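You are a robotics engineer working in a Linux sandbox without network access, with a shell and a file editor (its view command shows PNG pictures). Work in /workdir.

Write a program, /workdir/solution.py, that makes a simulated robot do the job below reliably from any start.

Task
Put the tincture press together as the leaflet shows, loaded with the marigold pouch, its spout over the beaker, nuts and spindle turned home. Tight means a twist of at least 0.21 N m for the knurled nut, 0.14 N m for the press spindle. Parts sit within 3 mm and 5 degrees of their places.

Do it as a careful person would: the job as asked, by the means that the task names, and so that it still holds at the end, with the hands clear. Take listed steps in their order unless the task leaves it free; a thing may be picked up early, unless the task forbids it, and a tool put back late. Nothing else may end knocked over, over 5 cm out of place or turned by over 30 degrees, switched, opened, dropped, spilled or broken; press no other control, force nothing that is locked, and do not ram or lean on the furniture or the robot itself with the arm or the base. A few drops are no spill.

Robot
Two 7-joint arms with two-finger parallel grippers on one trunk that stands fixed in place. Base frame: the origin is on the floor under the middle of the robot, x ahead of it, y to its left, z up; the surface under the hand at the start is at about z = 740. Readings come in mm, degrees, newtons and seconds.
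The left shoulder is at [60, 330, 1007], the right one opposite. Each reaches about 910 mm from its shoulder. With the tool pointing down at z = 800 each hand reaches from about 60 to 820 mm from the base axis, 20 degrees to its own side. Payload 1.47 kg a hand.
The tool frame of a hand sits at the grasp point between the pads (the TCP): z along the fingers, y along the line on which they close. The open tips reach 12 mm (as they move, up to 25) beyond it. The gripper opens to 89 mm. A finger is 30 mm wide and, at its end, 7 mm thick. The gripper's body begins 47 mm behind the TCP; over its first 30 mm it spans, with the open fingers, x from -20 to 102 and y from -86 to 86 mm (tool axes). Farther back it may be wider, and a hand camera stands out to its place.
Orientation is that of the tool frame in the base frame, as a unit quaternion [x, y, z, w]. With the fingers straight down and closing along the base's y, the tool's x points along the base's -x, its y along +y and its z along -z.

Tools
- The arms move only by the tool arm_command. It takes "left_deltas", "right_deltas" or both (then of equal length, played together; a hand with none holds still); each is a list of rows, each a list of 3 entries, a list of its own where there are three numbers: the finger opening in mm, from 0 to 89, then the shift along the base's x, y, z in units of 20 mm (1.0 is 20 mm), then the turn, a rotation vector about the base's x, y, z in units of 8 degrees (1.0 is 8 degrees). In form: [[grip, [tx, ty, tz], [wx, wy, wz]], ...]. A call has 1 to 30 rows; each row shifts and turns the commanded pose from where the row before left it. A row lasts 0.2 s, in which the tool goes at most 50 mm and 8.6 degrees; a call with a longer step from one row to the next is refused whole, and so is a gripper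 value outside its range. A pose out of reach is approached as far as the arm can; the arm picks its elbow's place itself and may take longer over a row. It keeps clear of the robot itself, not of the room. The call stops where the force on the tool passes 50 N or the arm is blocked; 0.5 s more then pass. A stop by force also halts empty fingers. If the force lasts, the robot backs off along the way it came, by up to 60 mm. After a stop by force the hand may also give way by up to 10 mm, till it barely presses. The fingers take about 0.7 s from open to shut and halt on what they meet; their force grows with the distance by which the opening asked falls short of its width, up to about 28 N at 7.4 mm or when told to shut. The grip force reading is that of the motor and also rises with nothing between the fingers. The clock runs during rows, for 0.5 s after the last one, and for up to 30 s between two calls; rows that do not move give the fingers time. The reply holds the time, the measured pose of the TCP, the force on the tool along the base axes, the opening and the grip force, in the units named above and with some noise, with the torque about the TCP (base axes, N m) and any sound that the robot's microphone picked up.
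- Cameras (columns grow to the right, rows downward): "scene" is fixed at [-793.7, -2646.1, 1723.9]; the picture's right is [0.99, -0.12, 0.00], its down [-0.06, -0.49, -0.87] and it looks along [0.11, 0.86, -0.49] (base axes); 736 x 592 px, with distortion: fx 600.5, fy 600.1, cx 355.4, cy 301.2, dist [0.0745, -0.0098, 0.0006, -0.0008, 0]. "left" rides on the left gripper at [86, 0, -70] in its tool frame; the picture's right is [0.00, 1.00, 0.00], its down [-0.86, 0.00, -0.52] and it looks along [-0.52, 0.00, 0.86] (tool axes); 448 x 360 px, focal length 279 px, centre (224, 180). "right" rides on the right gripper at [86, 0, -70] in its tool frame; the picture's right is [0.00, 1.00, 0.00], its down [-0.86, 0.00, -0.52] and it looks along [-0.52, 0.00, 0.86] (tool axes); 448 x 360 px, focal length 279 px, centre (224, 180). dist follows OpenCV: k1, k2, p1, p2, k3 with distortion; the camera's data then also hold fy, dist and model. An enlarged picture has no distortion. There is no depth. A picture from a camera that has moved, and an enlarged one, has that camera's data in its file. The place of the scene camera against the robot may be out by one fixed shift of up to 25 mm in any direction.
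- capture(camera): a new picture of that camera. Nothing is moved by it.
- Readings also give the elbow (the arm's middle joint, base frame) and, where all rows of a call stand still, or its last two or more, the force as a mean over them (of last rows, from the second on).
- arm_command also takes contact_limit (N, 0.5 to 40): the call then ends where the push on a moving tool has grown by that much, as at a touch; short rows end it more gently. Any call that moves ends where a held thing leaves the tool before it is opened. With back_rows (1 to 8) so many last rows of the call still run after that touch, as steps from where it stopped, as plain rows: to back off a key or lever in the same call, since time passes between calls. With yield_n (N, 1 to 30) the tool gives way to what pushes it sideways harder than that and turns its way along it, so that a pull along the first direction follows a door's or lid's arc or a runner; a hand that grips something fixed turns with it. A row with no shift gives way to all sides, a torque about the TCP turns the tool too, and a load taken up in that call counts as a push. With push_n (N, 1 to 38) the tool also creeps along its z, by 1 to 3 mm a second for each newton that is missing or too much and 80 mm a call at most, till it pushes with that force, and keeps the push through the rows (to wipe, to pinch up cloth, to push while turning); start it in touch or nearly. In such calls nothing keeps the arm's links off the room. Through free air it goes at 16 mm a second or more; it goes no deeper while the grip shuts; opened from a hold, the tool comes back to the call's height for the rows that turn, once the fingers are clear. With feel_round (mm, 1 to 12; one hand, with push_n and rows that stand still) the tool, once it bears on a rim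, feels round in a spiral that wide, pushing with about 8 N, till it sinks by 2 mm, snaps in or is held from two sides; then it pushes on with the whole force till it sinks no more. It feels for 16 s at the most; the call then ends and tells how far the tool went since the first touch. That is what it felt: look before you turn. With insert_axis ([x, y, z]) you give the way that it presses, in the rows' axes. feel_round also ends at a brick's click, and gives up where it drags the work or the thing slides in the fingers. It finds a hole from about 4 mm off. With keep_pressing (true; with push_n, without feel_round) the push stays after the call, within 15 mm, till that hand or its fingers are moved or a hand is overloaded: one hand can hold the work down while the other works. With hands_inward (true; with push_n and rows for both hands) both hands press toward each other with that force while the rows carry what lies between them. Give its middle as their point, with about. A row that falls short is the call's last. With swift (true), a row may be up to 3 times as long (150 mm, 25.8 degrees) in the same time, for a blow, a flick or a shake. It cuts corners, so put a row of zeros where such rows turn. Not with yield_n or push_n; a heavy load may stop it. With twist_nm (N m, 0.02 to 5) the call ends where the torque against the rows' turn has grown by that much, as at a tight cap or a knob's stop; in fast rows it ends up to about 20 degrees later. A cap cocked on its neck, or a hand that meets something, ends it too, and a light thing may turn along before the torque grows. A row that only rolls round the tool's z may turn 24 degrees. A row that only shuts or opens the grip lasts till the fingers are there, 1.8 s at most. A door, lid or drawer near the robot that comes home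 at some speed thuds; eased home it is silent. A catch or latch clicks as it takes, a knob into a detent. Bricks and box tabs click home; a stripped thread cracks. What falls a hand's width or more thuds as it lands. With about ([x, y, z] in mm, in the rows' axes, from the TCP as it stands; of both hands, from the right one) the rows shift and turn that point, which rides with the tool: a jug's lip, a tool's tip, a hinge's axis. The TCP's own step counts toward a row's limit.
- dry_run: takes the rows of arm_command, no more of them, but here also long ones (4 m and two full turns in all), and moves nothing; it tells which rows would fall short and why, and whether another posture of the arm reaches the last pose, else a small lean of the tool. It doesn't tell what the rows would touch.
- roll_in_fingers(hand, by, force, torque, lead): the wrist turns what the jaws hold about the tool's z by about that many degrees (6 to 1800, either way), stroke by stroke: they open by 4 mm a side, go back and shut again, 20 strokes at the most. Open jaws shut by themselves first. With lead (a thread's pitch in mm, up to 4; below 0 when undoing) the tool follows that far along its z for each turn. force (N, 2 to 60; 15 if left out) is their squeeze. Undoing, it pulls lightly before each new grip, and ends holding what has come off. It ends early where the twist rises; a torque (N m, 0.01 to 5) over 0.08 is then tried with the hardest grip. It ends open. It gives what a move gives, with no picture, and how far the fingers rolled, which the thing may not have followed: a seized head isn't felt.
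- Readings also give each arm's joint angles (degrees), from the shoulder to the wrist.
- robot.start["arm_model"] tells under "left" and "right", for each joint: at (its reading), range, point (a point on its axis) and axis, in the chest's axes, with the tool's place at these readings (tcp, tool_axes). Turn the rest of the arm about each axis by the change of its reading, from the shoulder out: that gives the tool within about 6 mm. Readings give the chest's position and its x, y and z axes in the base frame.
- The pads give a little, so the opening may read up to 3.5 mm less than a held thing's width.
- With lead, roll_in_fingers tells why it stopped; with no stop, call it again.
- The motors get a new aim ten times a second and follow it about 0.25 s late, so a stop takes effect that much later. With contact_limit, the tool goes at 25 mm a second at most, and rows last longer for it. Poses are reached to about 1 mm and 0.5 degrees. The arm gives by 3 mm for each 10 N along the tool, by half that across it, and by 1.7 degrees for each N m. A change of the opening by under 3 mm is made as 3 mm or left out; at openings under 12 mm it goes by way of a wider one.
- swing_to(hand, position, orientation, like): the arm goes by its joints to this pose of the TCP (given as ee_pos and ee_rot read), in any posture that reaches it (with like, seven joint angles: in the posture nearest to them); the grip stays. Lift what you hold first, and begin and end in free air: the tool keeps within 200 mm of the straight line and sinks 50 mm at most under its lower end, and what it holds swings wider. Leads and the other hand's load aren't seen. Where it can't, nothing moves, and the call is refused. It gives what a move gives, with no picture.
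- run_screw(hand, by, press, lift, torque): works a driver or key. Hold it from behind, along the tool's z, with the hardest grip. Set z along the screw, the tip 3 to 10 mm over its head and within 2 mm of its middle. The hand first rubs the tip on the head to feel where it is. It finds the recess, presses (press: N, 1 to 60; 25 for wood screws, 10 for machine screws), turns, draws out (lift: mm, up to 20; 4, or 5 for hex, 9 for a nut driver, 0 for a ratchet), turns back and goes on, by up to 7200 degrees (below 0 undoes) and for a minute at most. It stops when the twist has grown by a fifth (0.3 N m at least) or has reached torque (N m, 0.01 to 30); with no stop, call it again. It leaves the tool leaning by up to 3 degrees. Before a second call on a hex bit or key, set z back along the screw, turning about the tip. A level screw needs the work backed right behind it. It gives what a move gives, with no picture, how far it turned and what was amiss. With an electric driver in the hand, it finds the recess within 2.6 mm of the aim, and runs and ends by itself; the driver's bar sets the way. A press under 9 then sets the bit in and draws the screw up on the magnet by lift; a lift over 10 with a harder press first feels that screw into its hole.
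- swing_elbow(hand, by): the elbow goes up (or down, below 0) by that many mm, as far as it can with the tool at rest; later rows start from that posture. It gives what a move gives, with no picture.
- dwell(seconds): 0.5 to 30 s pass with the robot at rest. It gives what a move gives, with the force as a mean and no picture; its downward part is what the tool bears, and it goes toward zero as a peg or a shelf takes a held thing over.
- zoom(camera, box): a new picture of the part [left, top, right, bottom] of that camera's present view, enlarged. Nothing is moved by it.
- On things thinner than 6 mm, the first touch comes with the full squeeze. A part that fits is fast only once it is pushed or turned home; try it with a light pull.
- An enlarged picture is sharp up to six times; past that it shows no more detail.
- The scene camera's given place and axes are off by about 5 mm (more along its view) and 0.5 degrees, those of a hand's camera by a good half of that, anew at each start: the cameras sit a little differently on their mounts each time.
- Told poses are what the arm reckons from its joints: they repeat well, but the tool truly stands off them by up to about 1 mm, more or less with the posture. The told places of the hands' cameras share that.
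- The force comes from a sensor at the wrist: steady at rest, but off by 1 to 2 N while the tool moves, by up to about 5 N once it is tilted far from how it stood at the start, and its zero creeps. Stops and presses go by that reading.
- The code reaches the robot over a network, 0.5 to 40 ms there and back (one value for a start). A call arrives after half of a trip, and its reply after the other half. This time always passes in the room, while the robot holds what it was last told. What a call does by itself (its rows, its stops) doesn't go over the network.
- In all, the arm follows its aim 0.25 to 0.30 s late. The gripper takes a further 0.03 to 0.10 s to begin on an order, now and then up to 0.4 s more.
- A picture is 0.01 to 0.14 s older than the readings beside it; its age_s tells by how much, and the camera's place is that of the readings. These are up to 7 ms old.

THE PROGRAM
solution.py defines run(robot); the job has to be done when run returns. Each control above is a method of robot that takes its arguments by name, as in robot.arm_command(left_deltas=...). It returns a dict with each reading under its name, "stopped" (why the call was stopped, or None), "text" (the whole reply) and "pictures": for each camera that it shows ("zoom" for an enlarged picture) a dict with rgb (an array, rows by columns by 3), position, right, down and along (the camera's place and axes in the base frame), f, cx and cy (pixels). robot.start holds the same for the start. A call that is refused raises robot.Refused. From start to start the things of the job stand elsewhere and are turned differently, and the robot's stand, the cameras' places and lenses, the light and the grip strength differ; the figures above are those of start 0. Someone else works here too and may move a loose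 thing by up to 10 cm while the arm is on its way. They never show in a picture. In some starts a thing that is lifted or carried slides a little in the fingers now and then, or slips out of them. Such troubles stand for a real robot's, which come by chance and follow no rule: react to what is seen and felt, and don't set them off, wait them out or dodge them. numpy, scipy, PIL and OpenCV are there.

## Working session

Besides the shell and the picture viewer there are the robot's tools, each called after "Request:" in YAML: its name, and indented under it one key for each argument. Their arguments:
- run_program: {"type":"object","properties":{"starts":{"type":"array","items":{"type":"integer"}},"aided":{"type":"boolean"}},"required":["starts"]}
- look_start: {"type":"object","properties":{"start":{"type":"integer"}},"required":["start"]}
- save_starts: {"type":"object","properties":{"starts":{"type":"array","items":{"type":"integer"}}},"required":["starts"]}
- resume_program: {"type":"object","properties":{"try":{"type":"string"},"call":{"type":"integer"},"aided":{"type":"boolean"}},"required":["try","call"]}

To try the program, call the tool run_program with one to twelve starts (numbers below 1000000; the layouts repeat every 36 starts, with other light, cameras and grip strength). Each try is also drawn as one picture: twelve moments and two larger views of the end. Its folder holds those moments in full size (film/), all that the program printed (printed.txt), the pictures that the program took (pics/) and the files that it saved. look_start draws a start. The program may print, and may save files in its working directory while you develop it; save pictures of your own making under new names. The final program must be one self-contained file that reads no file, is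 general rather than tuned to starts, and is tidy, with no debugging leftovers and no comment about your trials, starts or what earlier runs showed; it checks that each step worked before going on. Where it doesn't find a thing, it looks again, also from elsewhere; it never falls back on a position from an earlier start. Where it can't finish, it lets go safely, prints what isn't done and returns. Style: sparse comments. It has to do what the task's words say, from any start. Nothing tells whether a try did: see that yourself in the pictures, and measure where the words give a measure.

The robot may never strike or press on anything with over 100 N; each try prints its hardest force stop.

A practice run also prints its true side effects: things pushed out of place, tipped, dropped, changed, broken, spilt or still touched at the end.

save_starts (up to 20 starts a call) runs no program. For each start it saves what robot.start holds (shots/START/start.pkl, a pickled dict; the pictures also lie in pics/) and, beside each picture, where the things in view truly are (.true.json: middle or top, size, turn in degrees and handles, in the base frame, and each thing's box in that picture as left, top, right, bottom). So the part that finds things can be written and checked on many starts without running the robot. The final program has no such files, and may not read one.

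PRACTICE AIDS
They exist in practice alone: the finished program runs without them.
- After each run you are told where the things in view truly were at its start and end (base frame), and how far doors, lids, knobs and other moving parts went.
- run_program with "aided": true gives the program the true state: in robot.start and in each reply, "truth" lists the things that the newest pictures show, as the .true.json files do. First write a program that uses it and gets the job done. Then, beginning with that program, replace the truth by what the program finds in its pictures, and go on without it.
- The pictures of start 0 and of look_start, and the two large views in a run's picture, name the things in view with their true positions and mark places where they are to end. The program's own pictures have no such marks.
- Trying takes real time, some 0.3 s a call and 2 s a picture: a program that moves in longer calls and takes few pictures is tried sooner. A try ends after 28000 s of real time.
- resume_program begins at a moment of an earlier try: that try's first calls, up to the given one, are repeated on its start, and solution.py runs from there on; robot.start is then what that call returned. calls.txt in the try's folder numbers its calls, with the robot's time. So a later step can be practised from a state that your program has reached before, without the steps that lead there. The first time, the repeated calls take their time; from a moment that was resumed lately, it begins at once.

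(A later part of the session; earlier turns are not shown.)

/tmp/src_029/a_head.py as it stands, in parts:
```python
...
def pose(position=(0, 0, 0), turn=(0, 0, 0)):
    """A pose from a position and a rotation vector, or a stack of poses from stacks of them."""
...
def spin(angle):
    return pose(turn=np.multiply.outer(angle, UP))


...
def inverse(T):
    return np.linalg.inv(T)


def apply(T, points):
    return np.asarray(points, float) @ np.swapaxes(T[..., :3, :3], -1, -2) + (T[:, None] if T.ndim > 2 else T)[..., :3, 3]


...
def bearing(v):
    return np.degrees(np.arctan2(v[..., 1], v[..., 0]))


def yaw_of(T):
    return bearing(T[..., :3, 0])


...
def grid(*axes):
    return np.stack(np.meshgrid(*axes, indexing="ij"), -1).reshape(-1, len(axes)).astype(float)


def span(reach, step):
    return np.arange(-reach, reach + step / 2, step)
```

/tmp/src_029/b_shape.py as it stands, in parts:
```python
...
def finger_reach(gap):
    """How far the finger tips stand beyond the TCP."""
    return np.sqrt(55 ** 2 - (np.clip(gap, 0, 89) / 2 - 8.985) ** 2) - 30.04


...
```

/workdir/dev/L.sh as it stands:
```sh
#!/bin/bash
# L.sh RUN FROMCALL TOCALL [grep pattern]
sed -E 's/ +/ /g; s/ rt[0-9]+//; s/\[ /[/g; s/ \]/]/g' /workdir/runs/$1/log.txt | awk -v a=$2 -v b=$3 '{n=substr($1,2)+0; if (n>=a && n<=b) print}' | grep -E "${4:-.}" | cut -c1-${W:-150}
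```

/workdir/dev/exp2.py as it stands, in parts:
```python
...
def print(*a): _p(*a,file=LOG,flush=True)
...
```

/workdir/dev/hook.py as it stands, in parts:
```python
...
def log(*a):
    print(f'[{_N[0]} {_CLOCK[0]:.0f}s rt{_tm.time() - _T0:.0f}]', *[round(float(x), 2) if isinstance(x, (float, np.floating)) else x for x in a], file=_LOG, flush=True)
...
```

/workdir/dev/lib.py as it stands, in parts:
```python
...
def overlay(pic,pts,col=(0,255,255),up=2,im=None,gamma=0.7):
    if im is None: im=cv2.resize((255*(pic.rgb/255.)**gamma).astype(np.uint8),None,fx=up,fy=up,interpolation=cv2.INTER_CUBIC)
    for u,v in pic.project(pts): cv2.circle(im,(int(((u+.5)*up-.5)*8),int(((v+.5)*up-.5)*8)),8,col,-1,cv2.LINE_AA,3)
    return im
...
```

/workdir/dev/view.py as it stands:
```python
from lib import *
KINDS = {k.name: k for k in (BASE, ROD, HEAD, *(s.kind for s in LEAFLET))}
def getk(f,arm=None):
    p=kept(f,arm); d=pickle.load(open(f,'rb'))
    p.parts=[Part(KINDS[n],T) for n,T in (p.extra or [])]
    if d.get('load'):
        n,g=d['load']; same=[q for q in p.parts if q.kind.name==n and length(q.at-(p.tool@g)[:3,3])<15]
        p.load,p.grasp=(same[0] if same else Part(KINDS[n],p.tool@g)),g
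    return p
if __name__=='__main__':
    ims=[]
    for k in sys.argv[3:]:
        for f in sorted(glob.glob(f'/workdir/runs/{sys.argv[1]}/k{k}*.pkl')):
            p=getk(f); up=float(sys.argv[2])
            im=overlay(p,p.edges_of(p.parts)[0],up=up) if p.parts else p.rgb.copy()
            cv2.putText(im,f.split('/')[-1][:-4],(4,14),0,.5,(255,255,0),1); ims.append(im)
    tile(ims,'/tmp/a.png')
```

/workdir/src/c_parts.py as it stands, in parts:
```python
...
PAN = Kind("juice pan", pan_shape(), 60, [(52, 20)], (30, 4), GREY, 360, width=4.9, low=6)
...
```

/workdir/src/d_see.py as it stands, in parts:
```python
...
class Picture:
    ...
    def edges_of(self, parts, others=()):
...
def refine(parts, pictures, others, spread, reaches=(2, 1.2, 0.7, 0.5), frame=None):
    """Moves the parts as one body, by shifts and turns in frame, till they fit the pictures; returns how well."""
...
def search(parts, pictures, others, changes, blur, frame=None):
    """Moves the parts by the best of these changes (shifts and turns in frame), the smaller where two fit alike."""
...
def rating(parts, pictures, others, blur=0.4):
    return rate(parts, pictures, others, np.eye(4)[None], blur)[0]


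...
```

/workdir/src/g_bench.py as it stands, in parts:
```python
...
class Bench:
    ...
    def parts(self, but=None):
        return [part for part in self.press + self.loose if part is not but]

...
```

View /tmp/a.png

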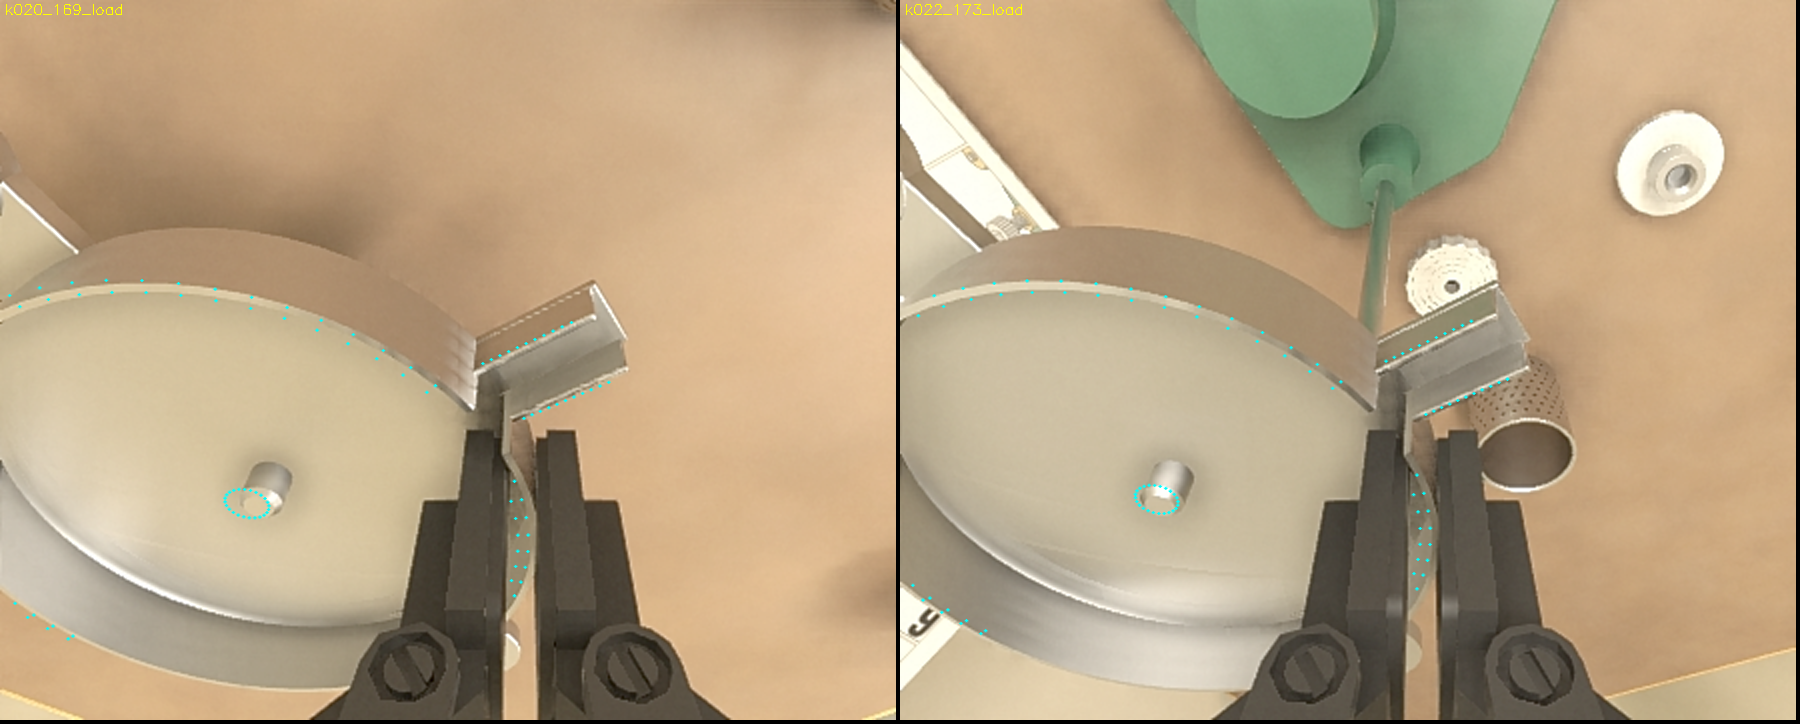

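```bash
cd /workdir/dev && cat lib.py && cat > t9.py <<'EOF'
from view import *
import re
for d in sorted(glob.glob('/workdir/runs/029_*')+glob.glob('/workdir/runs/036_*')):
    for f in sorted(glob.glob(d+'/k*_load.pkl'))[:14]:
        p=getk(f)
        if p.parts[0].kind is not PAN: continue
        part=p.parts[0]; tool=p.tool
        pads=pose(apply(tool,(0,0,finger_reach(p.gap0)-8)))@spin(yaw_of(tool))
        r0=rating([part],[p],[])
        search([part],[p],[],grid(span(4,.5),span(3,.5),[0],[0],[0],span(4.8,.8)),0.3,pads)
        refine([part],[p],[],(1,1,1,1,1,1),(1.2,.8,.5,.5),pads)
        r1=rating([part],[p],[])
        loc=inverse(pads)@part.place
        print(d[-12:],f.split('/')[-1][:9],'gap',p.gap0,'r %.2f %.2f'%(r0,r1),'centre in pads',loc[:3,3].round(1),'lean',(loc[:3,2]*57.3)[:2].round(1), 'bearing of pads', round(float(bearing(apply(inverse(part.place),pads[:3,3])))))
EOF
python t9.py
```

```text
import glob,pickle,sys
sys.path.insert(0,'/workdir/dev')
for _f in sorted(glob.glob('/workdir/src/*.py')): exec(compile(open(_f).read(),_f,'exec'))
from rect import tile
def log(*a): pass
np.set_printoptions(suppress=True,precision=2,linewidth=170)
def loadpic(f,mount=None):
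    d=pickle.load(open(f,'rb')); T=np.eye(4); T[:3,:3]=Rotation.from_quat(d['ee_rot']).as_matrix(); T[:3,3]=d['ee_pos']
    return Picture(d,T,d['gap'],mount)
def overlay(pic,pts,col=(0,255,255),up=2,im=None,gamma=0.7):
    if im is None: im=cv2.resize((255*(pic.rgb/255.)**gamma).astype(np.uint8),None,fx=up,fy=up,interpolation=cv2.INTER_CUBIC)
    for u,v in pic.project(pts): cv2.circle(im,(int(((u+.5)*up-.5)*8),int(((v+.5)*up-.5)*8)),8,col,-1,cv2.LINE_AA,3)
    return im
def loadmosaic(f,mount=None):
    d=pickle.load(open(f,'rb')); T=np.eye(4); T[:3,:3]=Rotation.from_quat(d['ee_rot']).as_matrix(); T[:3,3]=d['ee_pos']
    d['rgb']=np.vstack([np.hstack([cv2.imdecode(t['rgb'],1) for t in r]) for r in d['tiles']])
    return Picture(d,T,d['gap'],mount)
class FakeArm:
    def __init__(s,hand='left'): s.hand=hand; s.mount=np.eye(4); s.table_tint=np.zeros(2); s.tool=np.eye(4); s.gap=89; s.load=s.grasp=None
def kept(f,arm=None):
    d=pickle.load(open(f,'rb'))
    if arm is None: arm=FakeArm(d['hand']); arm.mount=d['mount']; arm.table_tint=d['tint']
    arm.camera=inverse(d['tool'])@d['told']; arm.gap=d['gap']; t=d['told']
    p=Picture(dict(rgb=cv2.imdecode(d['png'],1),f=d['f'],cx=d['centre'][0]+.5,cy=d['centre'][1]+.5,right=t[:3,0],down=t[:3,1],along=t[:3,2],position=t[:3,3]),arm)
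    p.gap0=d['gap']; p.extra=d.get('extra'); return p
def vec(T): return np.r_[T[:3,3],Rotation.from_matrix(T[:3,:3]).as_rotvec(degrees=True)]
/029_start72 k021_166_ gap 4.8 r 0.66 0.73 centre in pads [  0.4 -48.9 -14.2] lean [-0.5  0.2] bearing of pads 0
/029_start72 k023_171_ gap 4.8 r 0.65 0.65 centre in pads [  0.4 -48.9 -14.2] lean [-0.5  0.4] bearing of pads 0
/029_start73 k021_162_ gap 4.9 r 0.70 0.70 centre in pads [  0.4  48.4 -14.3] lean [-0.3  0.4] bearing of pads 0
/029_start73 k023_166_ gap 4.9 r 0.73 0.74 centre in pads [  0.3  48.6 -14.2] lean [-0.   0.1] bearing of pads 0
/029_start75 k021_162_ gap 5.6 r 0.65 0.70 centre in pads [ -1.1  48.8 -15.8] lean [0.1 0.4] bearing of pads 150
/029_start75 k023_166_ gap 5.6 r 0.51 0.56 centre in pads [ -0.8  48.6 -15.5] lean [-0.1  0.6] bearing of pads 149
/029_start76 k021_164_ gap 4.3 r 0.69 0.75 centre in pads [  0.2  48.6 -13.2] lean [0.  0.1] bearing of pads 0
/029_start76 k023_168_ gap 4.3 r 0.71 0.70 centre in pads [  0.2  48.6 -13.7] lean [-0.5  0. ] bearing of pads 0
/029_start77 k021_158_ gap 4.3 r 0.73 0.77 centre in pads [  0.1  48.4 -14.5] lean [-0.1  0.4] bearing of pads 0
/029_start77 k023_162_ gap 4.3 r 0.71 0.71 centre in pads [  0.1  48.4 -14. ] lean [-0.1  0.2] bearing of pads 0
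/029_start78 k021_164_ gap 4.8 r 0.76 0.76 centre in pads [  0.1 -49.2 -15.1] lean [-0.4  0.2] bearing of pads 0
/029_start78 k023_168_ gap 4.8 r 0.67 0.67 centre in pads [  0.1 -49.7 -15.5] lean [-0.5 -0.2] bearing of pads 0
036_start110 k013_152_ gap 4.8 r 0.39 0.57 centre in pads [ -0.4 -48.8 -14.6] lean [-0.4  0.4] bearing of pads 22
036_start110 k014_155_ gap 4.8 r 0.38 0.48 centre in pads [  0.  -48.6 -14.6] lean [-0.4 -0.3] bearing of pads 20
036_start110 k024_187_ gap 5.2 r 0.41 0.56 centre in pads [ -1.  -48.9 -15.5] lean [0.3 0.1] bearing of pads -152
036_start110 k026_191_ gap 5.2 r 0.40 0.50 centre in pads [ -0.3 -48.7 -15.2] lean [-0.1  0. ] bearing of pads -150
036_start110 k027_199_ gap 5.2 r 0.53 0.55 centre in pads [ -3.3 -52.1 -26.6] lean [-4.4 -0.5] bearing of pads -160
036_start116 k020_169_ gap 5.8 r 0.47 0.59 centre in pads [ -0.7  48.5 -15.6] lean [-0.2  0.6] bearing of pads 150
036_start116 k022_173_ gap 5.8 r 0.57 0.57 centre in pads [ -3.   50.1 -18.3] lean [0.5 0.1] bearing of pads 153
036_start116 k023_196_ gap 5.8 r 0.53 0.54 centre in pads [ -5.9  49.  -24.7] lean [8.3 0.5] bearing of pads 152
036_start116 k024_224_ gap 4.7 r 0.67 0.73 centre in pads [ -9.   50.1 -22.6] lean [16.   0.1] bearing of pads 153
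036_start116 k034_255_ gap 5.8 r 0.50 0.63 centre in pads [ -1.5  48.8 -16. ] lean [-0.   0.3] bearing of pads 149
036_start116 k036_259_ gap 5.8 r 0.45 0.58 centre in pads [ -1.4  48.8 -16. ] lean [-0.1  0.4] bearing of pads 149
036_start118 k020_168_ gap 5.7 r 0.50 0.69 centre in pads [ -0.8 -48.6 -16.5] lean [-0.1 -0.3] bearing of pads -151
036_start118 k022_172_ gap 5.7 r 0.40 0.54 centre in pads [ -0.6 -48.5 -16.2] lean [ 0.2 -0.4] bearing of pads -151
036_start118 k023_200_ gap 5.2 r 0.50 0.52 centre in pads [ -4.8 -50.1 -29.3] lean [ 4.  -0.3] bearing of pads -153
036_start118 k024_236_ gap 5.2 r 0.32 0.29 centre in pads [ -2.1 -52.4 -27.8] lean [ 8.3 -0.6] bearing of pads -145
036_start118 k025_240_ gap 5.2 r 0.33 0.39 centre in pads [  1.7 -49.5 -27.3] lean [-0.  -0.1] bearing of pads -145
036_start118 k043_291_ gap 5.7 r 0.50 0.68 centre in pads [ -0.3 -48.5 -16.7] lean [-0.3 -0.5] bearing of pads -151
036_start118 k045_295_ gap 5.7 r 0.40 0.55 centre in pads [ -0.5 -48.5 -16.3] lean [ 0.3 -0.1] bearing of pads -151
036_start118 k046_324_ gap 5.2 r 0.57 0.60 centre in pads [ -6.4 -50.1 -28.7] lean [ 7.9 -0.8] bearing of pads -154
036_start118 k047_351_ gap 4.8 r 0.41 0.45 centre in pads [ -7.9 -53.3 -25.2] lean [-4.3 -0.6] bearing of pads -166
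036_start118 k048_356_ gap 4.8 r 0.45 0.50 centre in pads [-10.2 -52.8 -23.9] lean [ 0.  -0.5] bearing of pads -166
036_start118 k066_407_ gap 5.7 r 0.47 0.69 centre in pads [ -0.8 -48.7 -16.9] lean [-0.  -0.3] bearing of pads -151
036_start119 k029_259_ gap 5.6 r 0.46 0.65 centre in pads [  0.1 -48.6 -15.8] lean [-0.3 -0.4] bearing of pads -151
036_start119 k031_263_ gap 5.6 r 0.39 0.59 centre in pads [  0.2 -48.4 -15.8] lean [-0.2 -0.4] bearing of pads -151
036_start119 k032_276_ gap 5.6 r 0.44 0.57 centre in pads [  0.1 -48.3 -15.7] lean [-0.5 -0. ] bearing of pads -151
036_start119 k033_282_ gap 5.6 r 0.46 0.58 centre in pads [  0.4 -48.2 -15.3] lean [-0.2  0.1] bearing of pads -151
036_start119 k034_288_ gap 5.1 r 0.46 0.57 centre in pads [  0.3 -48.4 -15.3] lean [-0.2  0.3] bearing of pads -151
036_start119 k035_294_ gap 4.8 r 0.42 0.58 centre in pads [  1.5 -47.6 -15.3] lean [-0.4  0.2] bearing of pads -152
036_start126 k013_147_ gap 4.9 r 0.34 0.43 centre in pads [  0.8 -49.7 -13.5] lean [-0.3 -0.4] bearing of pads 52
036_start126 k014_150_ gap 4.9 r 0.43 0.67 centre in pads [  0.3 -48.7 -13.8] lean [ 0.2 -0.3] bearing of pads 51
036_start126 k024_180_ gap 5.6 r 0.44 0.57 centre in pads [  0.3  47.8 -15.4] lean [-0.4  0.2] bearing of pads 150
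036_start126 k026_184_ gap 5.6 r 0.48 0.52 centre in pads [ -0.4  48.5 -16. ] lean [-0.1  0.8] bearing of pads 151
036_start130 k029_227_ gap 5.6 r 0.70 0.73 centre in pads [ -0.9 -48.9 -15. ] lean [ 0.1 -0. ] bearing of pads -151
036_start130 k031_231_ gap 5.6 r 0.51 0.58 centre in pads [ -0.7 -48.6 -14.9] lean [ 0.2 -0.2] bearing of pads -150
036_start141 k020_168_ gap 4.9 r 0.64 0.69 centre in pads [  0.1 -48.6 -15.2] lean [-0.  -0.2] bearing of pads 0
036_start141 k022_173_ gap 4.9 r 0.58 0.66 centre in pads [  0.2 -48.4 -15.4] lean [ 0.  -0.6] bearing of pads 0
036_start141 k023_217_ gap 4.9 r 0.58 0.63 centre in pads [ -7.  -48.7 -28.1] lean [ 8.2 -0.4] bearing of pads -2
036_start141 k024_249_ gap 5.3 r 0.51 0.59 centre in pads [ -6.4 -46.6 -31.6] lean [ 4.6 -0.7] bearing of pads -2
036_start141 k025_279_ gap 4.9 r 0.49 0.61 centre in pads [ -6.2 -47.9 -31.9] lean [ 0.3 -0.3] bearing of pads -7
036_start141 k026_300_ gap 4.6 r 0.46 0.55 centre in pads [ -9.2 -47.9 -32.6] lean [ 0.3 -0.6] bearing of pads -10
036_start141 k027_318_ gap 3.4 r 0.47 0.50 centre in pads [ -9.6 -48.5 -32.1] lean [ 0.2 -0. ] bearing of pads -11
036_start141 k028_342_ gap 3.0 r 0.67 0.68 centre in pads [ -9.2 -50.5 -25.4] lean [ 8.4 -0.1] bearing of pads -7
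036_start141 k029_387_ gap 2.7 r 0.85 0.85 centre in pads [-10.5 -50.1 -26.7] lean [12.4 -0.5] bearing of pads -6
036_start141 k030_421_ gap 2.7 r 0.81 0.82 centre in pads [ -7.2 -50.4 -32.5] lean [ 8.1 -0.3] bearing of pads -5
036_start141 k031_454_ gap 3.0 r 0.81 0.80 centre in pads [ -5.7 -50.3 -38.9] lean [ 8.  -0.4] bearing of pads -2
```

```bash
cd /workdir && W=170 dev/L.sh 036_start141 138 260 | head -60
```

```text
[139 119s] LEFT beaker 0.8 [0.15 -0.07 0. 0. 0. -0.] ERR [-1.3 -1.4 -0.6] yaw -144.0 tilt 0/0.0 true [528. 121. 754.]
[139 119s] PLAN juice pan direct 14.13 left 4.9 [104.26 -0. 0.] [-90.11 -0. 0.] [506.11 415.95 740.] [606.86 119.52 797.76]
[153 129s] frame 0.7 [0.31 -0.67 0. 0. 0. -0.]
[157 131s] seat 0.65 [-0.02 -0.13 0.32 0. 0. 0.02] [607.15 118.71 798.08] 143.43 
[162 140s] hover juice pan 0.85 [1.43 0.07 0.] ERR [-1.5 -1.5 0.] yaw 0.3 tilt 0/0.0 true [509. 417.5 740.]
[165 144s] low 0.77 [0.07 0.22 0.] ERR [-1.4 -1.3 0.] yaw 0.5 tilt 0/0.0 true [509. 417.5 740.]
[166 145s] grip 4.9 22.9 [0.24 0.37 0.04] grasp [0.06 0. 0.98] y 0.11
[168 148s] load juice pan 0.64 0.68 [-1.23 0.01 -0.07 0.12 0.02 1.6] ERR [0.4 -0.6 0.9] yaw 1.6 tilt 0/0.2 true [507. 416.5 783.]
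[172 156s] frame 0.72 [0.12 0.76 0. 0. 0. -0.05]
[173 156s] load juice pan 0.58 0.59 [0.23 0.03 -0.14 0.15 0.01 -0.12] ERR [-1.2 -1.2 0.7] yaw 1.5 tilt 1/0.4 true [610.3 170.6 975.]
[178 160s] entry [0. 0.] [-0.44 -0.22 -0.21 0.1 -0.19 -0.69] ERR [-1.6 -1.2 0.3] yaw 1.2 tilt 1/0.2 true [608.3 119.6 956.]
[179 163s] down 150.79 [0.1 0.2 0.] [-0.04 -0.22]
[180 164s] stall 150.87 [0.39 -0.13 1.25] [0.06 0.08 0.]
[182 167s] down 148.86 [0.3 -0.2 0.1] [0.22 -0.47]
[183 168s] stall 148.36 [0.14 -1.08 0.02] [-0.06 0. 0.07]
[184 170s] down 142.26 [0.8 -1.9 -0.9] [0.21 -0.91]
[185 171s] stall 142.45 [1.03 -2.65 -0.3] [-0.06 -0.05 0.19]
[187 173s] down 140.37 [0.2 -0.9 1.] [0.12 -1.3]
[188 174s] stall 140.64 [0.02 -0.55 1.68] [0.06 0.08 0.06]
[190 177s] down 139.97 [0.8 -1.6 1.5] [0.32 -1.4]
[191 178s] stall 140.15 [1.95 -2.96 2.7] [0.19 0.08 0.18]
[193 181s] down 138.34 [0.3 -1.4 2.6] [1.08 -1.7]
[194 182s] stall 138.29 [0.76 -0.91 3.94] [0.15 0.17 0.09]
[196 185s] down 135.54 [0.9 -2.7 1.1] [0.58 -3.54]
[197 186s] stall 135.27 [1.01 -3.45 2.47] [0. 0.08 0.19]
[199 188s] down 130.94 [0.8 -2.9 0.9] [1.48 -4.04]
[200 190s] stall 131.4 [2.11 -3.12 2.58] [0.02 0.05 0.19]
[202 192s] down 129.07 [1.3 -3.4 2.1] [1.12 -4.4]
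[203 194s] stall 129.07 [2.48 -3.38 3.47] [0.15 0.11 0.23]
[205 196s] down 128.34 [0.4 -2.8 2.6] [1.18 -4.34]
[206 197s] stall 128.54 [2.56 -3.31 3.36] [0.1 0.09 0.22]
[208 200s] down 128.31 [0.7 -2.6 2.7] [1.03 -4.34]
[209 201s] stall 128.44 [0.65 -2.98 4.07] [0.22 0.15 0.22]
[211 204s] down 128.41 [1. -3.1 2.7] [1.03 -4.37]
[212 205s] stall 128.31 [0.79 -3.03 3.83] [0.1 0.15 0.21]
[214 207s] down 128.26 [0.8 -3. 3.2] [0.81 -4.41]
[215 209s] stall 128.41 [0.75 -2.93 4.02] [0.06 0.14 0.27]
[217 211s] load juice pan 0.19 0.58 [-2.29 0.1 -13.18 0.13 8.59 -0.94] ERR [-1.2 3.1 11.1] yaw 0.4 tilt 16/8.4 true [609.3 115.6 938.]
[221 215s] entry [-1. -1.] [-1.34 -1.37 -0.05 0.17 -0.25 -0.82] ERR [-1.5 -0.3 -0.6] yaw 1.1 tilt 8/0.3 true [607.3 117.6 957.]
[222 218s] down 146.99 [0.2 -0.2 0.2] [-0.77 -1.88]
[223 219s] stall 146.73 [1.53 -0.19 1.28] [-0.1 0.06 0.07]
[225 222s] down 130.09 [-0.1 -0.2 0.1] [-0.19 -1.01]
[226 224s] stall 129.96 [-0.1 -0.13 1.05] [0.11 0.07 0.]
[228 226s] down 126.34 [-0.7 -1. 1.4] [-0.23 -1.41]
[229 227s] stall 126.12 [-0.2 -0.39 2.94] [0.18 0.16 0.04]
[231 230s] down 122.39 [0.4 -3. 1.6] [-0.18 -3.08]
[232 231s] stall 122.19 [0.7 -3.62 2.19] [0.07 0.09 0.18]
[234 234s] down 115.39 [2.1 -2.4 1.7] [0.61 -2.17]
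[235 235s] stall 115.76 [1.97 -2.29 2.94] [0.13 0.05 0.22]
[237 238s] down 115.67 [0.4 0.2 2.1] [1.23 -2.28]
[238 239s] stall 115.88 [2.45 1.02 3.5] [0.17 0.09 0.06]
[240 241s] down 115.85 [0.8 0.2 1.9] [1.36 -2.84]
[241 242s] stall 115.71 [0.59 0.22 3.63] [0.11 0.18 0.01]
[243 245s] down 115.92 [-0.6 -0.7 1.9] [1.2 -3.]
[244 246s] stall 115.82 [-0.1 -0.55 3.67] [0.08 0.16 0.02]
[246 249s] down 115.95 [-0.5 -0.5 3.] [1.26 -3.27]
[247 250s] stall 115.85 [-0.12 -0.46 4.02] [0.04 0.15 0.03]
[249 253s] load juice pan 0.33 0.51 [-2.95 -0.05 -3.15 -0.01 4.31 0.49] ERR [-1.8 2.5 7.5] yaw 1.6 tilt 15/4.6 true [611.3 117.6 954.]
[251 255s] entry [-1. 1.] [-1.22 1.02 -0.63 -0.07 -0.07 0.06] ERR [-1.4 0.9 1.8] yaw 1.0 tilt 11/0.1 true [607.3 118.8 954.]
[252 258s] down 138.84 [0.3 -1. 0.1] [-0.9 0.57]
```

```bash
cd /workdir && W=170 dev/L.sh 036_start130 138 420 | grep -v spotted | head -40; echo; W=170 dev/L.sh 036_start126 165 260 | grep -v spotted | head -30
```

```text
[138 124s] load beaker 0.64 0.71 [-0.29 0.07 -0.05 -0.09 -0.08 -0.] ERR [1.5 -0.2 1.9] yaw -75.0 tilt 2/0.5 true [576. 120. 769.]
[140 126s] entry [-1. -1.] [-1.21 -1.51 -0.24 -0.23 0.4 -0.17] ERR [1.4 -1. 2.] yaw -75.0 tilt 2/0.5 true [575. 119. 760.]
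[141 128s] down 2.97 [0.9 0.3 0.6] [-0.02 -0.31]
[142 130s] stall 2.88 [2.64 0.4 1.58] [0.02 -0.1 -0.01]
[144 132s] down 2.86 [0.4 0. 0.6] [0.09 -1.01]
[145 133s] stall 2.76 [-0.22 0.37 2.36] [0. 0.07 -0.01]
[147 134s] load beaker 0.63 0.69 [-0.34 0.06 -0.08 -0.1 -0.05 -0.] ERR [1. -0.7 2.5] yaw -75.0 tilt 2/0.5 true [576. 119. 769.]
[149 136s] entry [-1. 1.] [-1.44 0.88 0.09 0.13 0.12 -0.16] ERR [1.2 -0.6 2.4] yaw -75.0 tilt 2/0.2 true [575. 121. 760.]
[150 139s] down 2.89 [0.6 0.1 0.6] [-0.74 0.48]
[151 140s] stall 3.01 [2.22 -0.55 1.61] [-0.09 -0.05 0.02]
[153 142s] down 2.89 [0.7 0. 0.8] [-0.74 0.48]
[154 144s] stall 2.89 [-0.12 0.37 2.31] [-0.01 0.07 0.01]
[156 145s] load beaker 0.68 0.69 [0.03 -0.06 -0.21 -0.17 -0.21 0.] ERR [1.4 -1. 1.9] yaw -75.0 tilt 2/0.1 true [576. 121. 769.]
[158 147s] entry [1. -1.] [1.11 -0.87 -0.32 -0.04 0.14 -0.15] ERR [0.7 -0.4 2.] yaw -75.0 tilt 2/0.1 true [578. 119. 760.]
[159 150s] down 2.38 [-0.4 0.1 0.5] [1.51 -1.17]
[160 151s] stall 2.38 [-0.21 0.19 2.57] [-0.03 0.02 -0.01]
[162 152s] load beaker 0.69 0.7 [-0.29 0.02 -0.16 0.04 -0.08 -0.] ERR [1.4 -0.3 2.3] yaw -75.0 tilt 2/0.1 true [577. 119. 769.]
[164 154s] entry [1. 1.] [1.36 0.97 0.42 0. 0.06 -0.15] ERR [1. -0.5 1.7] yaw -75.0 tilt 2/0.1 true [578. 121. 761.]
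[165 157s] down 2.42 [0. 0. 0.9] [1.86 0.37]
[166 158s] stall 2.42 [-0.15 0.25 2.36] [0.02 0.06 -0.01]
[168 160s] load beaker 0.69 0.71 [-0.33 -0. 0.12 0.02 -0.18 0.] ERR [0.3 -0.8 1.4] yaw -75.0 tilt 2/0.2 true [579. 121. 770.]
[170 162s] entry [-2. 0.] [-1.65 -0.11 0.24 0.02 0.11 -0.15] ERR [0.9 -0.6 1.5] yaw -75.0 tilt 2/0.1 true [575. 120. 761.]
[171 164s] down 2.64 [0.5 0.3 0.9] [-0.95 0.38]
[172 166s] stall 2.65 [2.16 -0.12 2.01] [-0.05 -0.05 0.]
[174 168s] down 2.54 [0.7 -0.1 1.] [-0.95 0.29]
[175 169s] stall 2.54 [-0.02 0.41 2.79] [0.01 0.04 -0.02]
[177 170s] load beaker 0.68 0.71 [0.21 0.01 0.13 0.06 -0.16 0.] ERR [1.1 -1.1 2.] yaw -75.0 tilt 2/0.1 true [576. 121. 769.]
[179 172s] entry [0. -2.] [0.24 -1.97 -0.33 0.08 -0.05 -0.04] ERR [0.8 -0.5 1.9] yaw -75.0 tilt 2/0.1 true [577. 118. 760.]
[180 175s] down 2.47 [-0.2 0.3 0.6] [0.65 -1.58]
[181 176s] stall 2.47 [-0.63 0.64 2.58] [-0.01 0.04 0.]
[183 177s] load beaker 0.68 0.71 [-0.08 -0.09 0.02 -0.08 -0.07 0.] ERR [1.3 -0.8 2.6] yaw -75.0 tilt 1/0.1 true [576. 118. 769.]
[185 180s] entry [0. 2.] [-0.1 1.99 -0.01 0.01 -0.12 -0.15] ERR [0.5 -0.5 2.3] yaw -75.0 tilt 1/0.1 true [577. 122. 760.]
[186 182s] down 2.69 [-0.2 0. 0.4] [0.5 1.29]
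[187 183s] stall 2.69 [-0.27 -0.76 2.24] [-0.08 0.03 0.01]
[189 185s] load beaker 0.59 0.71 [0.98 -0.08 -0.09 -0.03 -0.31 0.] ERR [3.5 -0.8 6.4] yaw -75.0 tilt 2/0.4 true [576. 122. 765.]
[191 187s] entry [2. 0.] [2.28 0.09 -0.32 0.2 0.03 -0.03] ERR [2.9 -0.4 6.9] yaw -75.0 tilt 1/0.2 true [577. 120. 755.]
[192 188s] down 6.88 [0. 0. 0.3] [2.78 -0.41]
[193 190s] stall 6.88 [-0.08 0.15 1.98] [0. 0.03 0.01]
[195 191s] load beaker 0.54 0.71 [-5.11 0.04 -8. 0.04 0.41 -0.] ERR [-2.7 -0.3 -2.2] yaw -75.0 tilt 1/0.5 true [577. 120. 765.]
[197 193s] entry [-2. -2.] [-1.72 -1.66 -0.35 0.01 -0.02 -0.15] ERR [-2.1 -1.2 -2.1] yaw -75.0 tilt 2/0.0 true [578. 119. 764.]

[166 148s] frame 0.6 [0.07 0.41 0. 0. 0. -0.05]
[170 150s] seat 0.56 [-0.04 -0.04 -0.04 0. 0. 0.01] [657.7 19.92 798.46] 143.86 
[174 155s] hover juice pan 0.82 [-1.99 1.98 0.] ERR [0.2 1.7 0.] yaw -0.5 tilt 0/0.0 true [617.8 340.3 740.]
[177 159s] low 0.68 [0.26 0.21 0.] ERR [0.5 1.9 0.] yaw -0.4 tilt 0/0.0 true [617.8 340.3 740.]
[178 160s] grip 5.6 19.8 [0.18 0.06 0.11] grasp [0.21 0. -0.11] y 0.3
[180 163s] load juice pan 0.44 0.52 [-0.64 -0.02 0.02 0.05 0.05 -1.64] ERR [1.7 2.3 3.2] yaw -1.1 tilt 1/0.1 true [617. 339.3 782.]
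[183 167s] frame 0.63 [0.12 0.3 0. 0. 0. 0.01]
[184 167s] load juice pan 0.48 0.53 [-0.2 -0.07 0. -0.04 0.09 0.46] ERR [2.5 -1.9 3.1] yaw -1.5 tilt 2/0.1 true [679.3 66.4 973.]
[188 171s] entry [0. 0.] [-0.15 0.13 0.12 -0.13 -0.14 -0.2] ERR [3.2 -1.1 3.] yaw -1.2 tilt 1/0.2 true [654.3 21.2 954.]
[189 173s] down 151.9 [0.1 -0.7 0.7] [0.07 -0.81]
[190 174s] stall 151.74 [0.38 -1.68 1.16] [-0.1 -0.06 -0.04]
[192 177s] down 141.7 [2.1 -4.2 -0.9] [-0.49 -2.96]
[193 178s] stall 141.62 [1.99 -3.9 -0.13] [-0.14 -0.07 -0.02]
[195 181s] down 134.82 [2.8 -2.7 -0.8] [0.58 -2.22]
[196 182s] stall 134.78 [4.27 -2.37 -0.68] [-0.09 -0.1 -0.18]
[199 192s] down -0.25 [0.4 0.2 2.4] [1.03 -1.34]
[202 194s] LEFT juice pan 0.78 [-0.85 0.4 0. 0. 0. -0.03] ERR [0.5 0.3 0.5] yaw -0.0 tilt 0/0.0 true [656.3 20. 798.]
[202 194s] PLAN drain plate direct 36.33 left 52 [-50. 5. 0.] [-50.03 5. 0.] [763.88 258.86 740.] [656.85 20.32 802.46]
[207 198s] frame 0.48 [0.06 0.19 0. 0. 0. 0.]
[210 200s] seat 0.78 [0.43 -0.15 -0.95 0. 0. -0.] [657.34 20.35 801.51] 0.0 ERR [1. 0.4 -0.5] yaw -0.1 tilt 0/0.0 true [656.3 20. 798.]
[214 205s] hover drain plate 0.91 [0.39 1.13 0.] ERR [0.3 -0. 0.] yaw 3.0 tilt 0/0.0 true [764. 260. 740.]
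[217 210s] low 0.89 [-0.04 0.1 0.] ERR [0.2 0.1 0.] yaw 3.0 tilt 0/0.0 true [764. 260. 740.]
[218 211s] grip 51.7 19.9 [-0.24 0.21 0.16] grasp [0.19 0. 0.48] y -0.01
[220 214s] load drain plate 0.85 0.85 [-0.26 0.02 -0.08 -0.06 0.03 0.] ERR [0.4 0.1 -0.4] yaw 3.0 tilt 0/0.0 true [764. 260. 785.]
[223 217s] frame 0.47 [0.03 0.13 0. 0. 0. -0.15]
[224 217s] load drain plate 0.84 0.84 [-0.03 0.37 0.04 0.02 0.08 0.] ERR [-0.1 -0.2 -0.2] yaw 3.0 tilt 0/0.1 true [625. 59. 971.]
[229 226s] load drain plate 0.82 0.83 [0.31 -0.51 -0.14 -0.1 -0.21 -0.] ERR [0. -0.4 -0.5] yaw 3.0 tilt 0/0.1 true [657. 20. 835.]
[231 228s] entry [0. 0.] [0.32 -0.02 0.07 -0.12 -0.03 0.08] ERR [-0.5 0.1 -0.4] yaw 3.0 tilt 0/0.1 true [658. 20. 815.]
[232 232s] down 0.47 [0.2 -0.3 0.5] [-0.07 -0.48]
[235 234s] LEFT drain plate 0.91 [0.24 -0.05 0. 0. 0. 0.] ERR [0.5 0.1 -0.5] yaw 3.0 tilt 0/0.0 true [657. 20. 802.]
```

```bash
cd /workdir/dev && cat > t9.py <<'EOF'
from view import *
ims=[]
for r,k in (('036_start141','k022'),('029_start78','k023'),('036_start126','k026'),('036_start119','k031')):
        f=glob.glob(f'/workdir/runs/{r}/{k}*')[0]
        p=getk(f)
        part=p.parts[0]; tool=p.tool
        pads=pose(apply(tool,(0,0,finger_reach(p.gap0)-8)))@spin(yaw_of(tool))
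        search([part],[p],[],grid(span(4,.5),span(3,.5),[0],[0],[0],span(4.8,.8)),0.3,pads)
        refine([part],[p],[],(1,1,1,1,1,1),(1.2,.8,.5,.5),pads)
        ims.append(overlay(p,p.edges_of(p.parts)[0],up=2))
cv2.imwrite('/tmp/a.png',np.vstack([np.hstack(ims[:2]),np.hstack(ims[2:])])[...,::-1])
EOF
python t9.py
```

```text
(no output)
```

View /tmp/a.png

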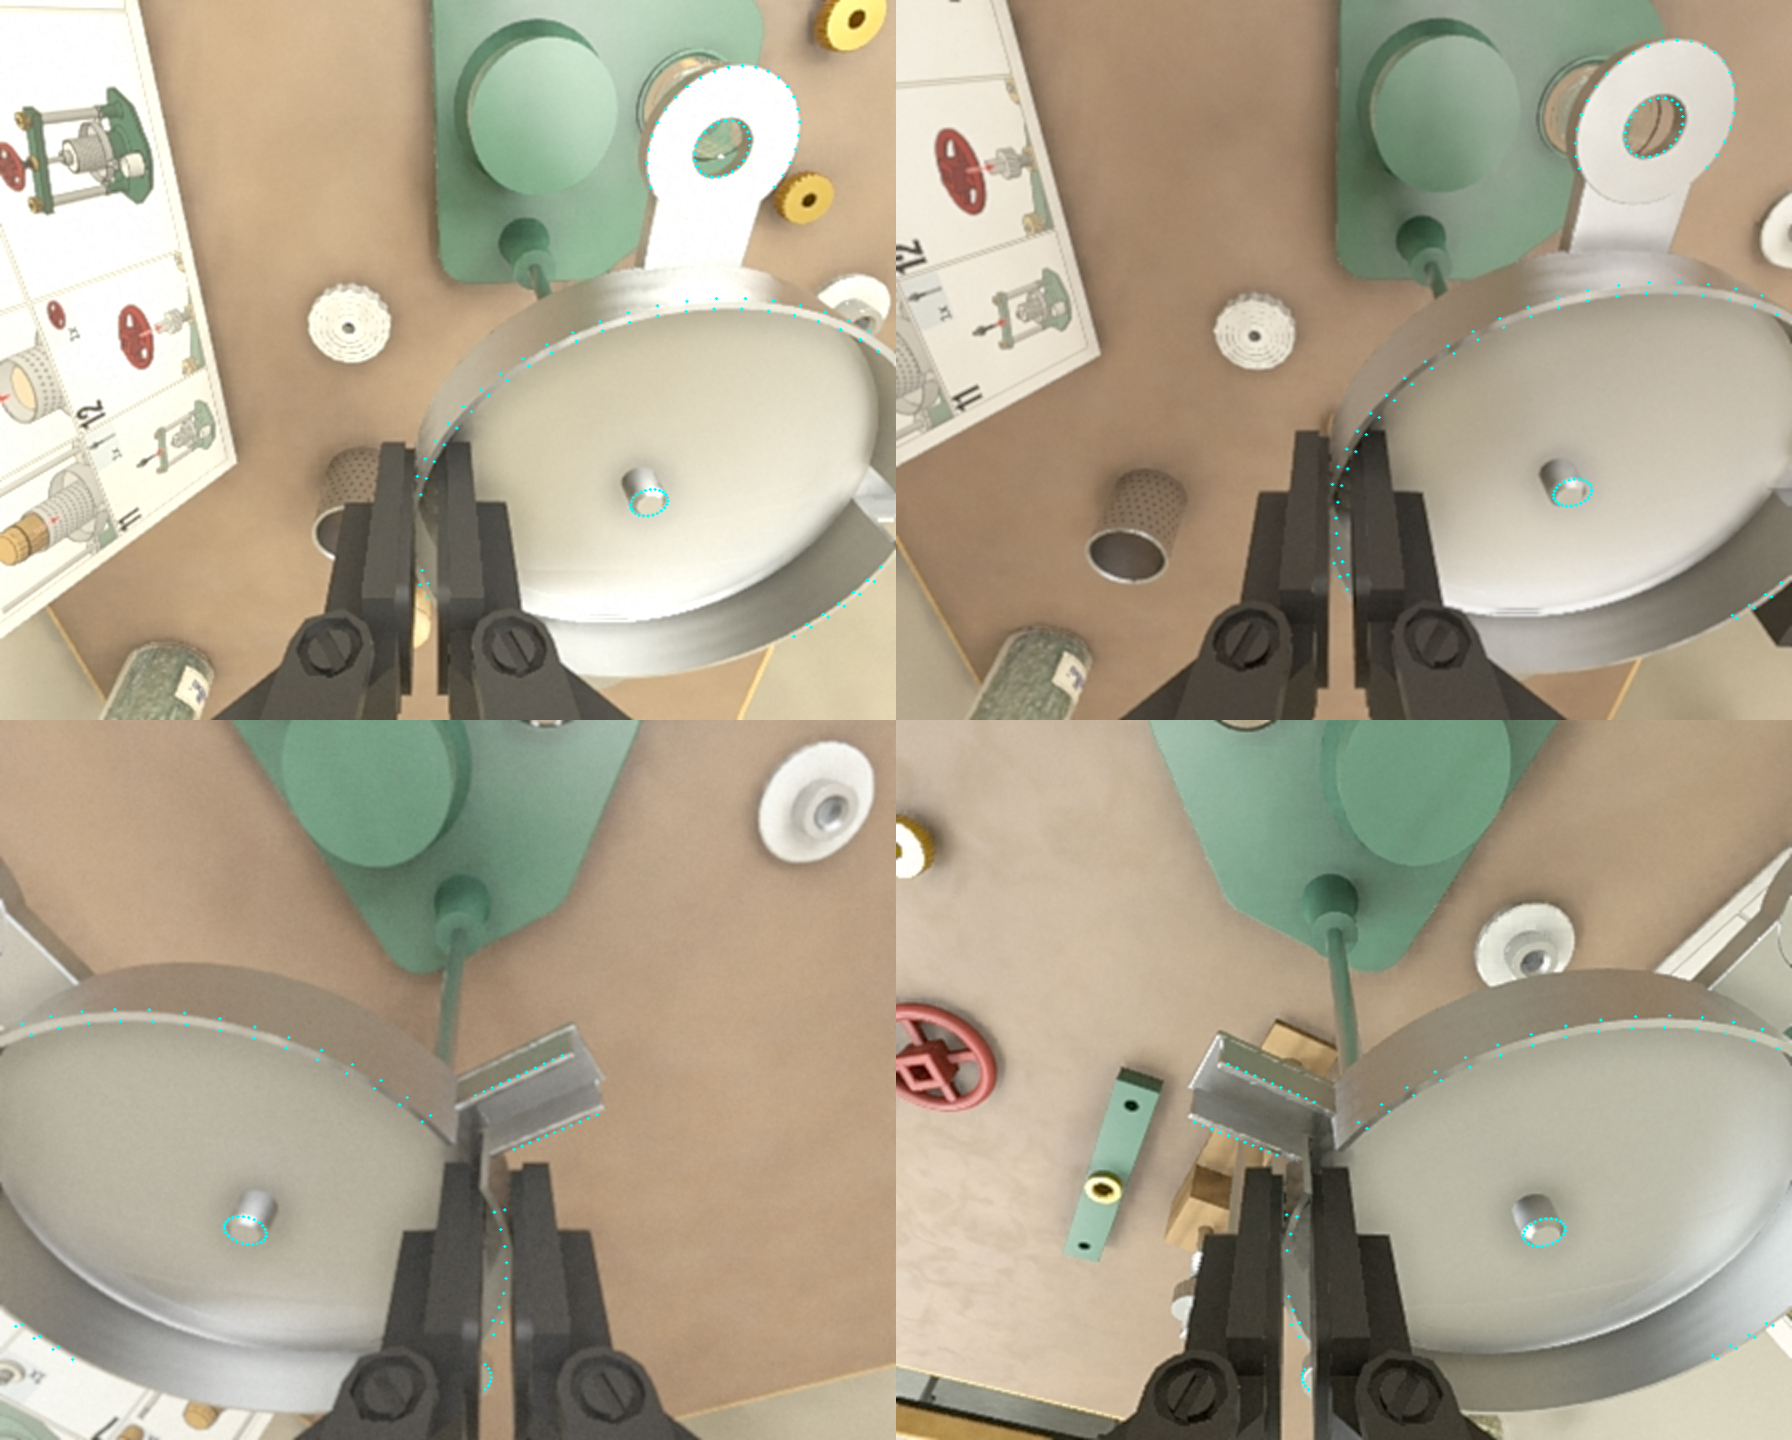

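```bash
cd /workdir && python - <<'EOF'
import re,glob,numpy as np
for d in sorted(glob.glob('runs/029_*')+glob.glob('runs/036_*')):
    out=[]
    for l in open(d+'/log.txt'):
        m=re.match(r'\[(\d+) .*?\] load ([a-z ]+) (\S+) (\S+) \[(.*?)\] ERR \[(.*?)\] yaw (\S+) tilt (\S+)/(\S+)',l)
        if not m or 'pan' in m[2]: continue
        v=np.array(m[5].split(),float); e=np.array(m[6].split(),float)
        if abs(e[2])>2.2 or np.hypot(*e[:2])>2.6 or float(m[4])>float(m[3])+0.08 or abs(float(m[8])-float(m[9]))>2: out.append(f'   {m[1]} {m[2]} {m[3]} {m[4]} d={v.round(1)} ERR={e} tilt {m[8]}/{m[9]}')
    print(d); print('\n'.join(out[:14]))
EOF
```

```text
runs/029_start72
   695 press spindle 0.42 0.39 d=[-0.9  0.2 -0.   0.1  0.1  0. ] ERR=[-3.1  1.   0.6] tilt 0/0.3
runs/029_start73
   497 crossbar 0.49 0.8 d=[-0.7 -0.2  0.8  0.1 -7.1  0.3] ERR=[ 0.3 -2.  11.2] tilt 6/6.9
   624 crossbar 0.5 0.8 d=[-0.9  0.   0.9 -0.  -7.3  0.2] ERR=[ 0.3 -1.9 11.8] tilt 7/7.1
   751 crossbar 0.48 0.8 d=[-0.9  0.   0.8 -0.  -7.   0.3] ERR=[ 1.2 -2.1 12.4] tilt 7/7.4
   883 crossbar 0.49 0.8 d=[-1.3 -0.1  0.9  0.  -7.1  0.4] ERR=[ 0.9 -2.3 10.7] tilt 6/6.9
   1007 crossbar 0.48 0.65 d=[-3.6  0.2 -0.9 -0.  -4.5 -0.2] ERR=[0.4 0.6 9.9] tilt 7/4.7
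runs/029_start75

runs/029_start76

runs/029_start77

runs/029_start78
   724 crossbar 0.56 0.75 d=[-0.8  0.4 -0.6 -0.  -5.6 -0.1] ERR=[0.2 0.3 7.8] tilt 6/5.6
runs/036_start110

runs/036_start115

runs/036_start116
   460 spacer tube 0.61 0.61 d=[-0.2 -0.1 -0.   0.  -0.1 -0. ] ERR=[-0.3 -3.1 -0.4] tilt 0/0.1
   464 spacer tube 0.65 0.65 d=[-0.  -0.   0.  -0.5 -0.1 -0. ] ERR=[-0.5 -2.8 -0.1] tilt 0/0.5
   925 press spindle 0.45 0.45 d=[ 0.1 -0.   0.  -0.   0.  -0. ] ERR=[-0.4 -3.4  0.2] tilt 0/0.5
   933 press spindle 0.47 0.47 d=[-0.6 -0.2 -0.  -0.  -0.  -0. ] ERR=[-0.9 -3.2  0.2] tilt 0/0.2
runs/036_start118
   1139 press spindle 0.36 0.47 d=[ 0.3  0.1  0.  -0.   0.   0. ] ERR=[-0.   1.4 -0.1] tilt 1/0.1
runs/036_start119
   554 spacer tube 0.71 0.73 d=[ 0.9  0.1  0.  -0.1  0.2 -0. ] ERR=[0.2 0.8 2.8] tilt 0/0.3
   558 spacer tube 0.49 0.54 d=[-0.6  0.1 -0.   0.2 -0.1  0. ] ERR=[0.5 1.  2.3] tilt 1/0.4
   633 crossbar 0.69 0.78 d=[ 1.3 -0.  -0.1 -0.   0.1 -0.3] ERR=[-0.1  1.7  5.5] tilt 2/0.1
runs/036_start126
   257 press basket 0.58 0.73 d=[-1.8  0.1 -8.5  0.  -0.1  0. ] ERR=[ 0.3  1.1 -3.6] tilt 0/0.1
   261 press basket 0.74 0.75 d=[-0.2  0.1  0.2  0.2 -0.2  0. ] ERR=[-0.5  0.4 -3.5] tilt 0/0.3
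   441 crossbar 0.72 0.77 d=[ 1.2  0.2 -0.1 -0.1  0.2  0.4] ERR=[-1.   0.9  3.2] tilt 0/0.1
   673 knurled nut 0.64 0.64 d=[ 0.2 -0.  -0.1 -0.  -0.  -0. ] ERR=[-1.7  2.1  0.3] tilt 0/0.5
runs/036_start130
   147 beaker 0.63 0.69 d=[-0.3  0.1 -0.1 -0.1 -0.  -0. ] ERR=[ 1.  -0.7  2.5] tilt 2/0.5
   162 beaker 0.69 0.7 d=[-0.3  0.  -0.2  0.  -0.1 -0. ] ERR=[ 1.4 -0.3  2.3] tilt 2/0.1
   183 beaker 0.68 0.71 d=[-0.1 -0.1  0.  -0.1 -0.1  0. ] ERR=[ 1.3 -0.8  2.6] tilt 1/0.1
   189 beaker 0.59 0.71 d=[ 1.  -0.1 -0.1 -0.  -0.3  0. ] ERR=[ 3.5 -0.8  6.4] tilt 2/0.4
   195 beaker 0.54 0.71 d=[-5.1  0.  -8.   0.   0.4 -0. ] ERR=[-2.7 -0.3 -2.2] tilt 1/0.5
   598 spacer tube 0.5 0.5 d=[ 0.4 -0.  -0.  -0.6  0.2 -0. ] ERR=[ 0.4 -1.4  3.2] tilt 0/0.4
runs/036_start141
```

```bash
cd /workdir/dev && W=170 ./L.sh 036_start126 236 275; python view.py 036_start126 1.5 "*_25[27]_load" "*_261_load" "*_24?_low"
```

```text
[240 237s] frame 0.56 [0.01 -0.15 0. 0. 0. 0.05]
[243 239s] seat 0.92 [0.02 -0.52 0.14 0. 0. 0.] [657.08 19.64 801.65] 0.0 ERR [0.1 -0.4 -0.3] yaw 3.0 tilt 0/0.0 true [657. 20. 802.]
[247 243s] hover press basket 0.8 [0.19 1.21 0.] ERR [0.2 0.3 0.] yaw 12.0 tilt 0/0.0 true [757. 169. 740.]
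[250 248s] low 0.76 [0.29 0.2 0.] ERR [0.5 0.5 0.] yaw 12.0 tilt 0/0.0 true [757. 169. 740.]
[251 249s] grip 58.3 20.0 [-0.12 0.25 0.13] grasp [-0.01 0. 0.78] y -0.76
[253 252s] load press basket 0.81 0.77 [0.08 0.23 -0.06 0.07 -0.04 0.] ERR [0.3 0.2 -0.5] yaw 12.0 tilt 0/0.1 true [757. 169. 785.]
[256 255s] frame 0.55 [0.08 -0.24 0. 0. 0. -0.05]
[257 255s] load press basket 0.58 0.73 [-1.8 0.07 -8.53 0.03 -0.11 0.] ERR [0.3 1.1 -3.6] yaw -13.0 tilt 0/0.1 true [617. 52. 966.]
[261 263s] load press basket 0.74 0.75 [-0.17 0.06 0.19 0.21 -0.18 0.] ERR [-0.5 0.4 -3.5] yaw -13.0 tilt 0/0.3 true [658. 19. 842.]
[263 265s] entry [0. 0.] [0.51 0.07 0.09 -0.01 0.15 0.06] ERR [-0.5 1.4 -4.3] yaw -13.0 tilt 0/0.2 true [658. 18. 823.]
[264 269s] down -3.12 [0.1 0.3 0.2] [0.35 -0.38]
[267 272s] LEFT press basket 0.69 [1.93 -1.08 0. 0. 0. -0.] ERR [0.9 -0.4 -0.3] yaw -13.0 tilt 0/0.0 true [657. 18. 802.]
[267 272s] PLAN marigold pouch direct 16.91 left 46.5 [20. 10. 0.] [-49.98 10. 0.] [740.08 379.43 740.] [657.86 17.58 835.65]
[272 274s] frame 0.55 [-0.02 -0.02 0. 0. 0. -0.14]
[275 276s] seat 0.77 [-0.68 0.05 -0.26 0. 0. 0.] [657.35 18.02 835.39] 0.0 ERR [0.3 0. -0.6] yaw -13.0 tilt 0/0.0 true [657. 18. 802.]
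```

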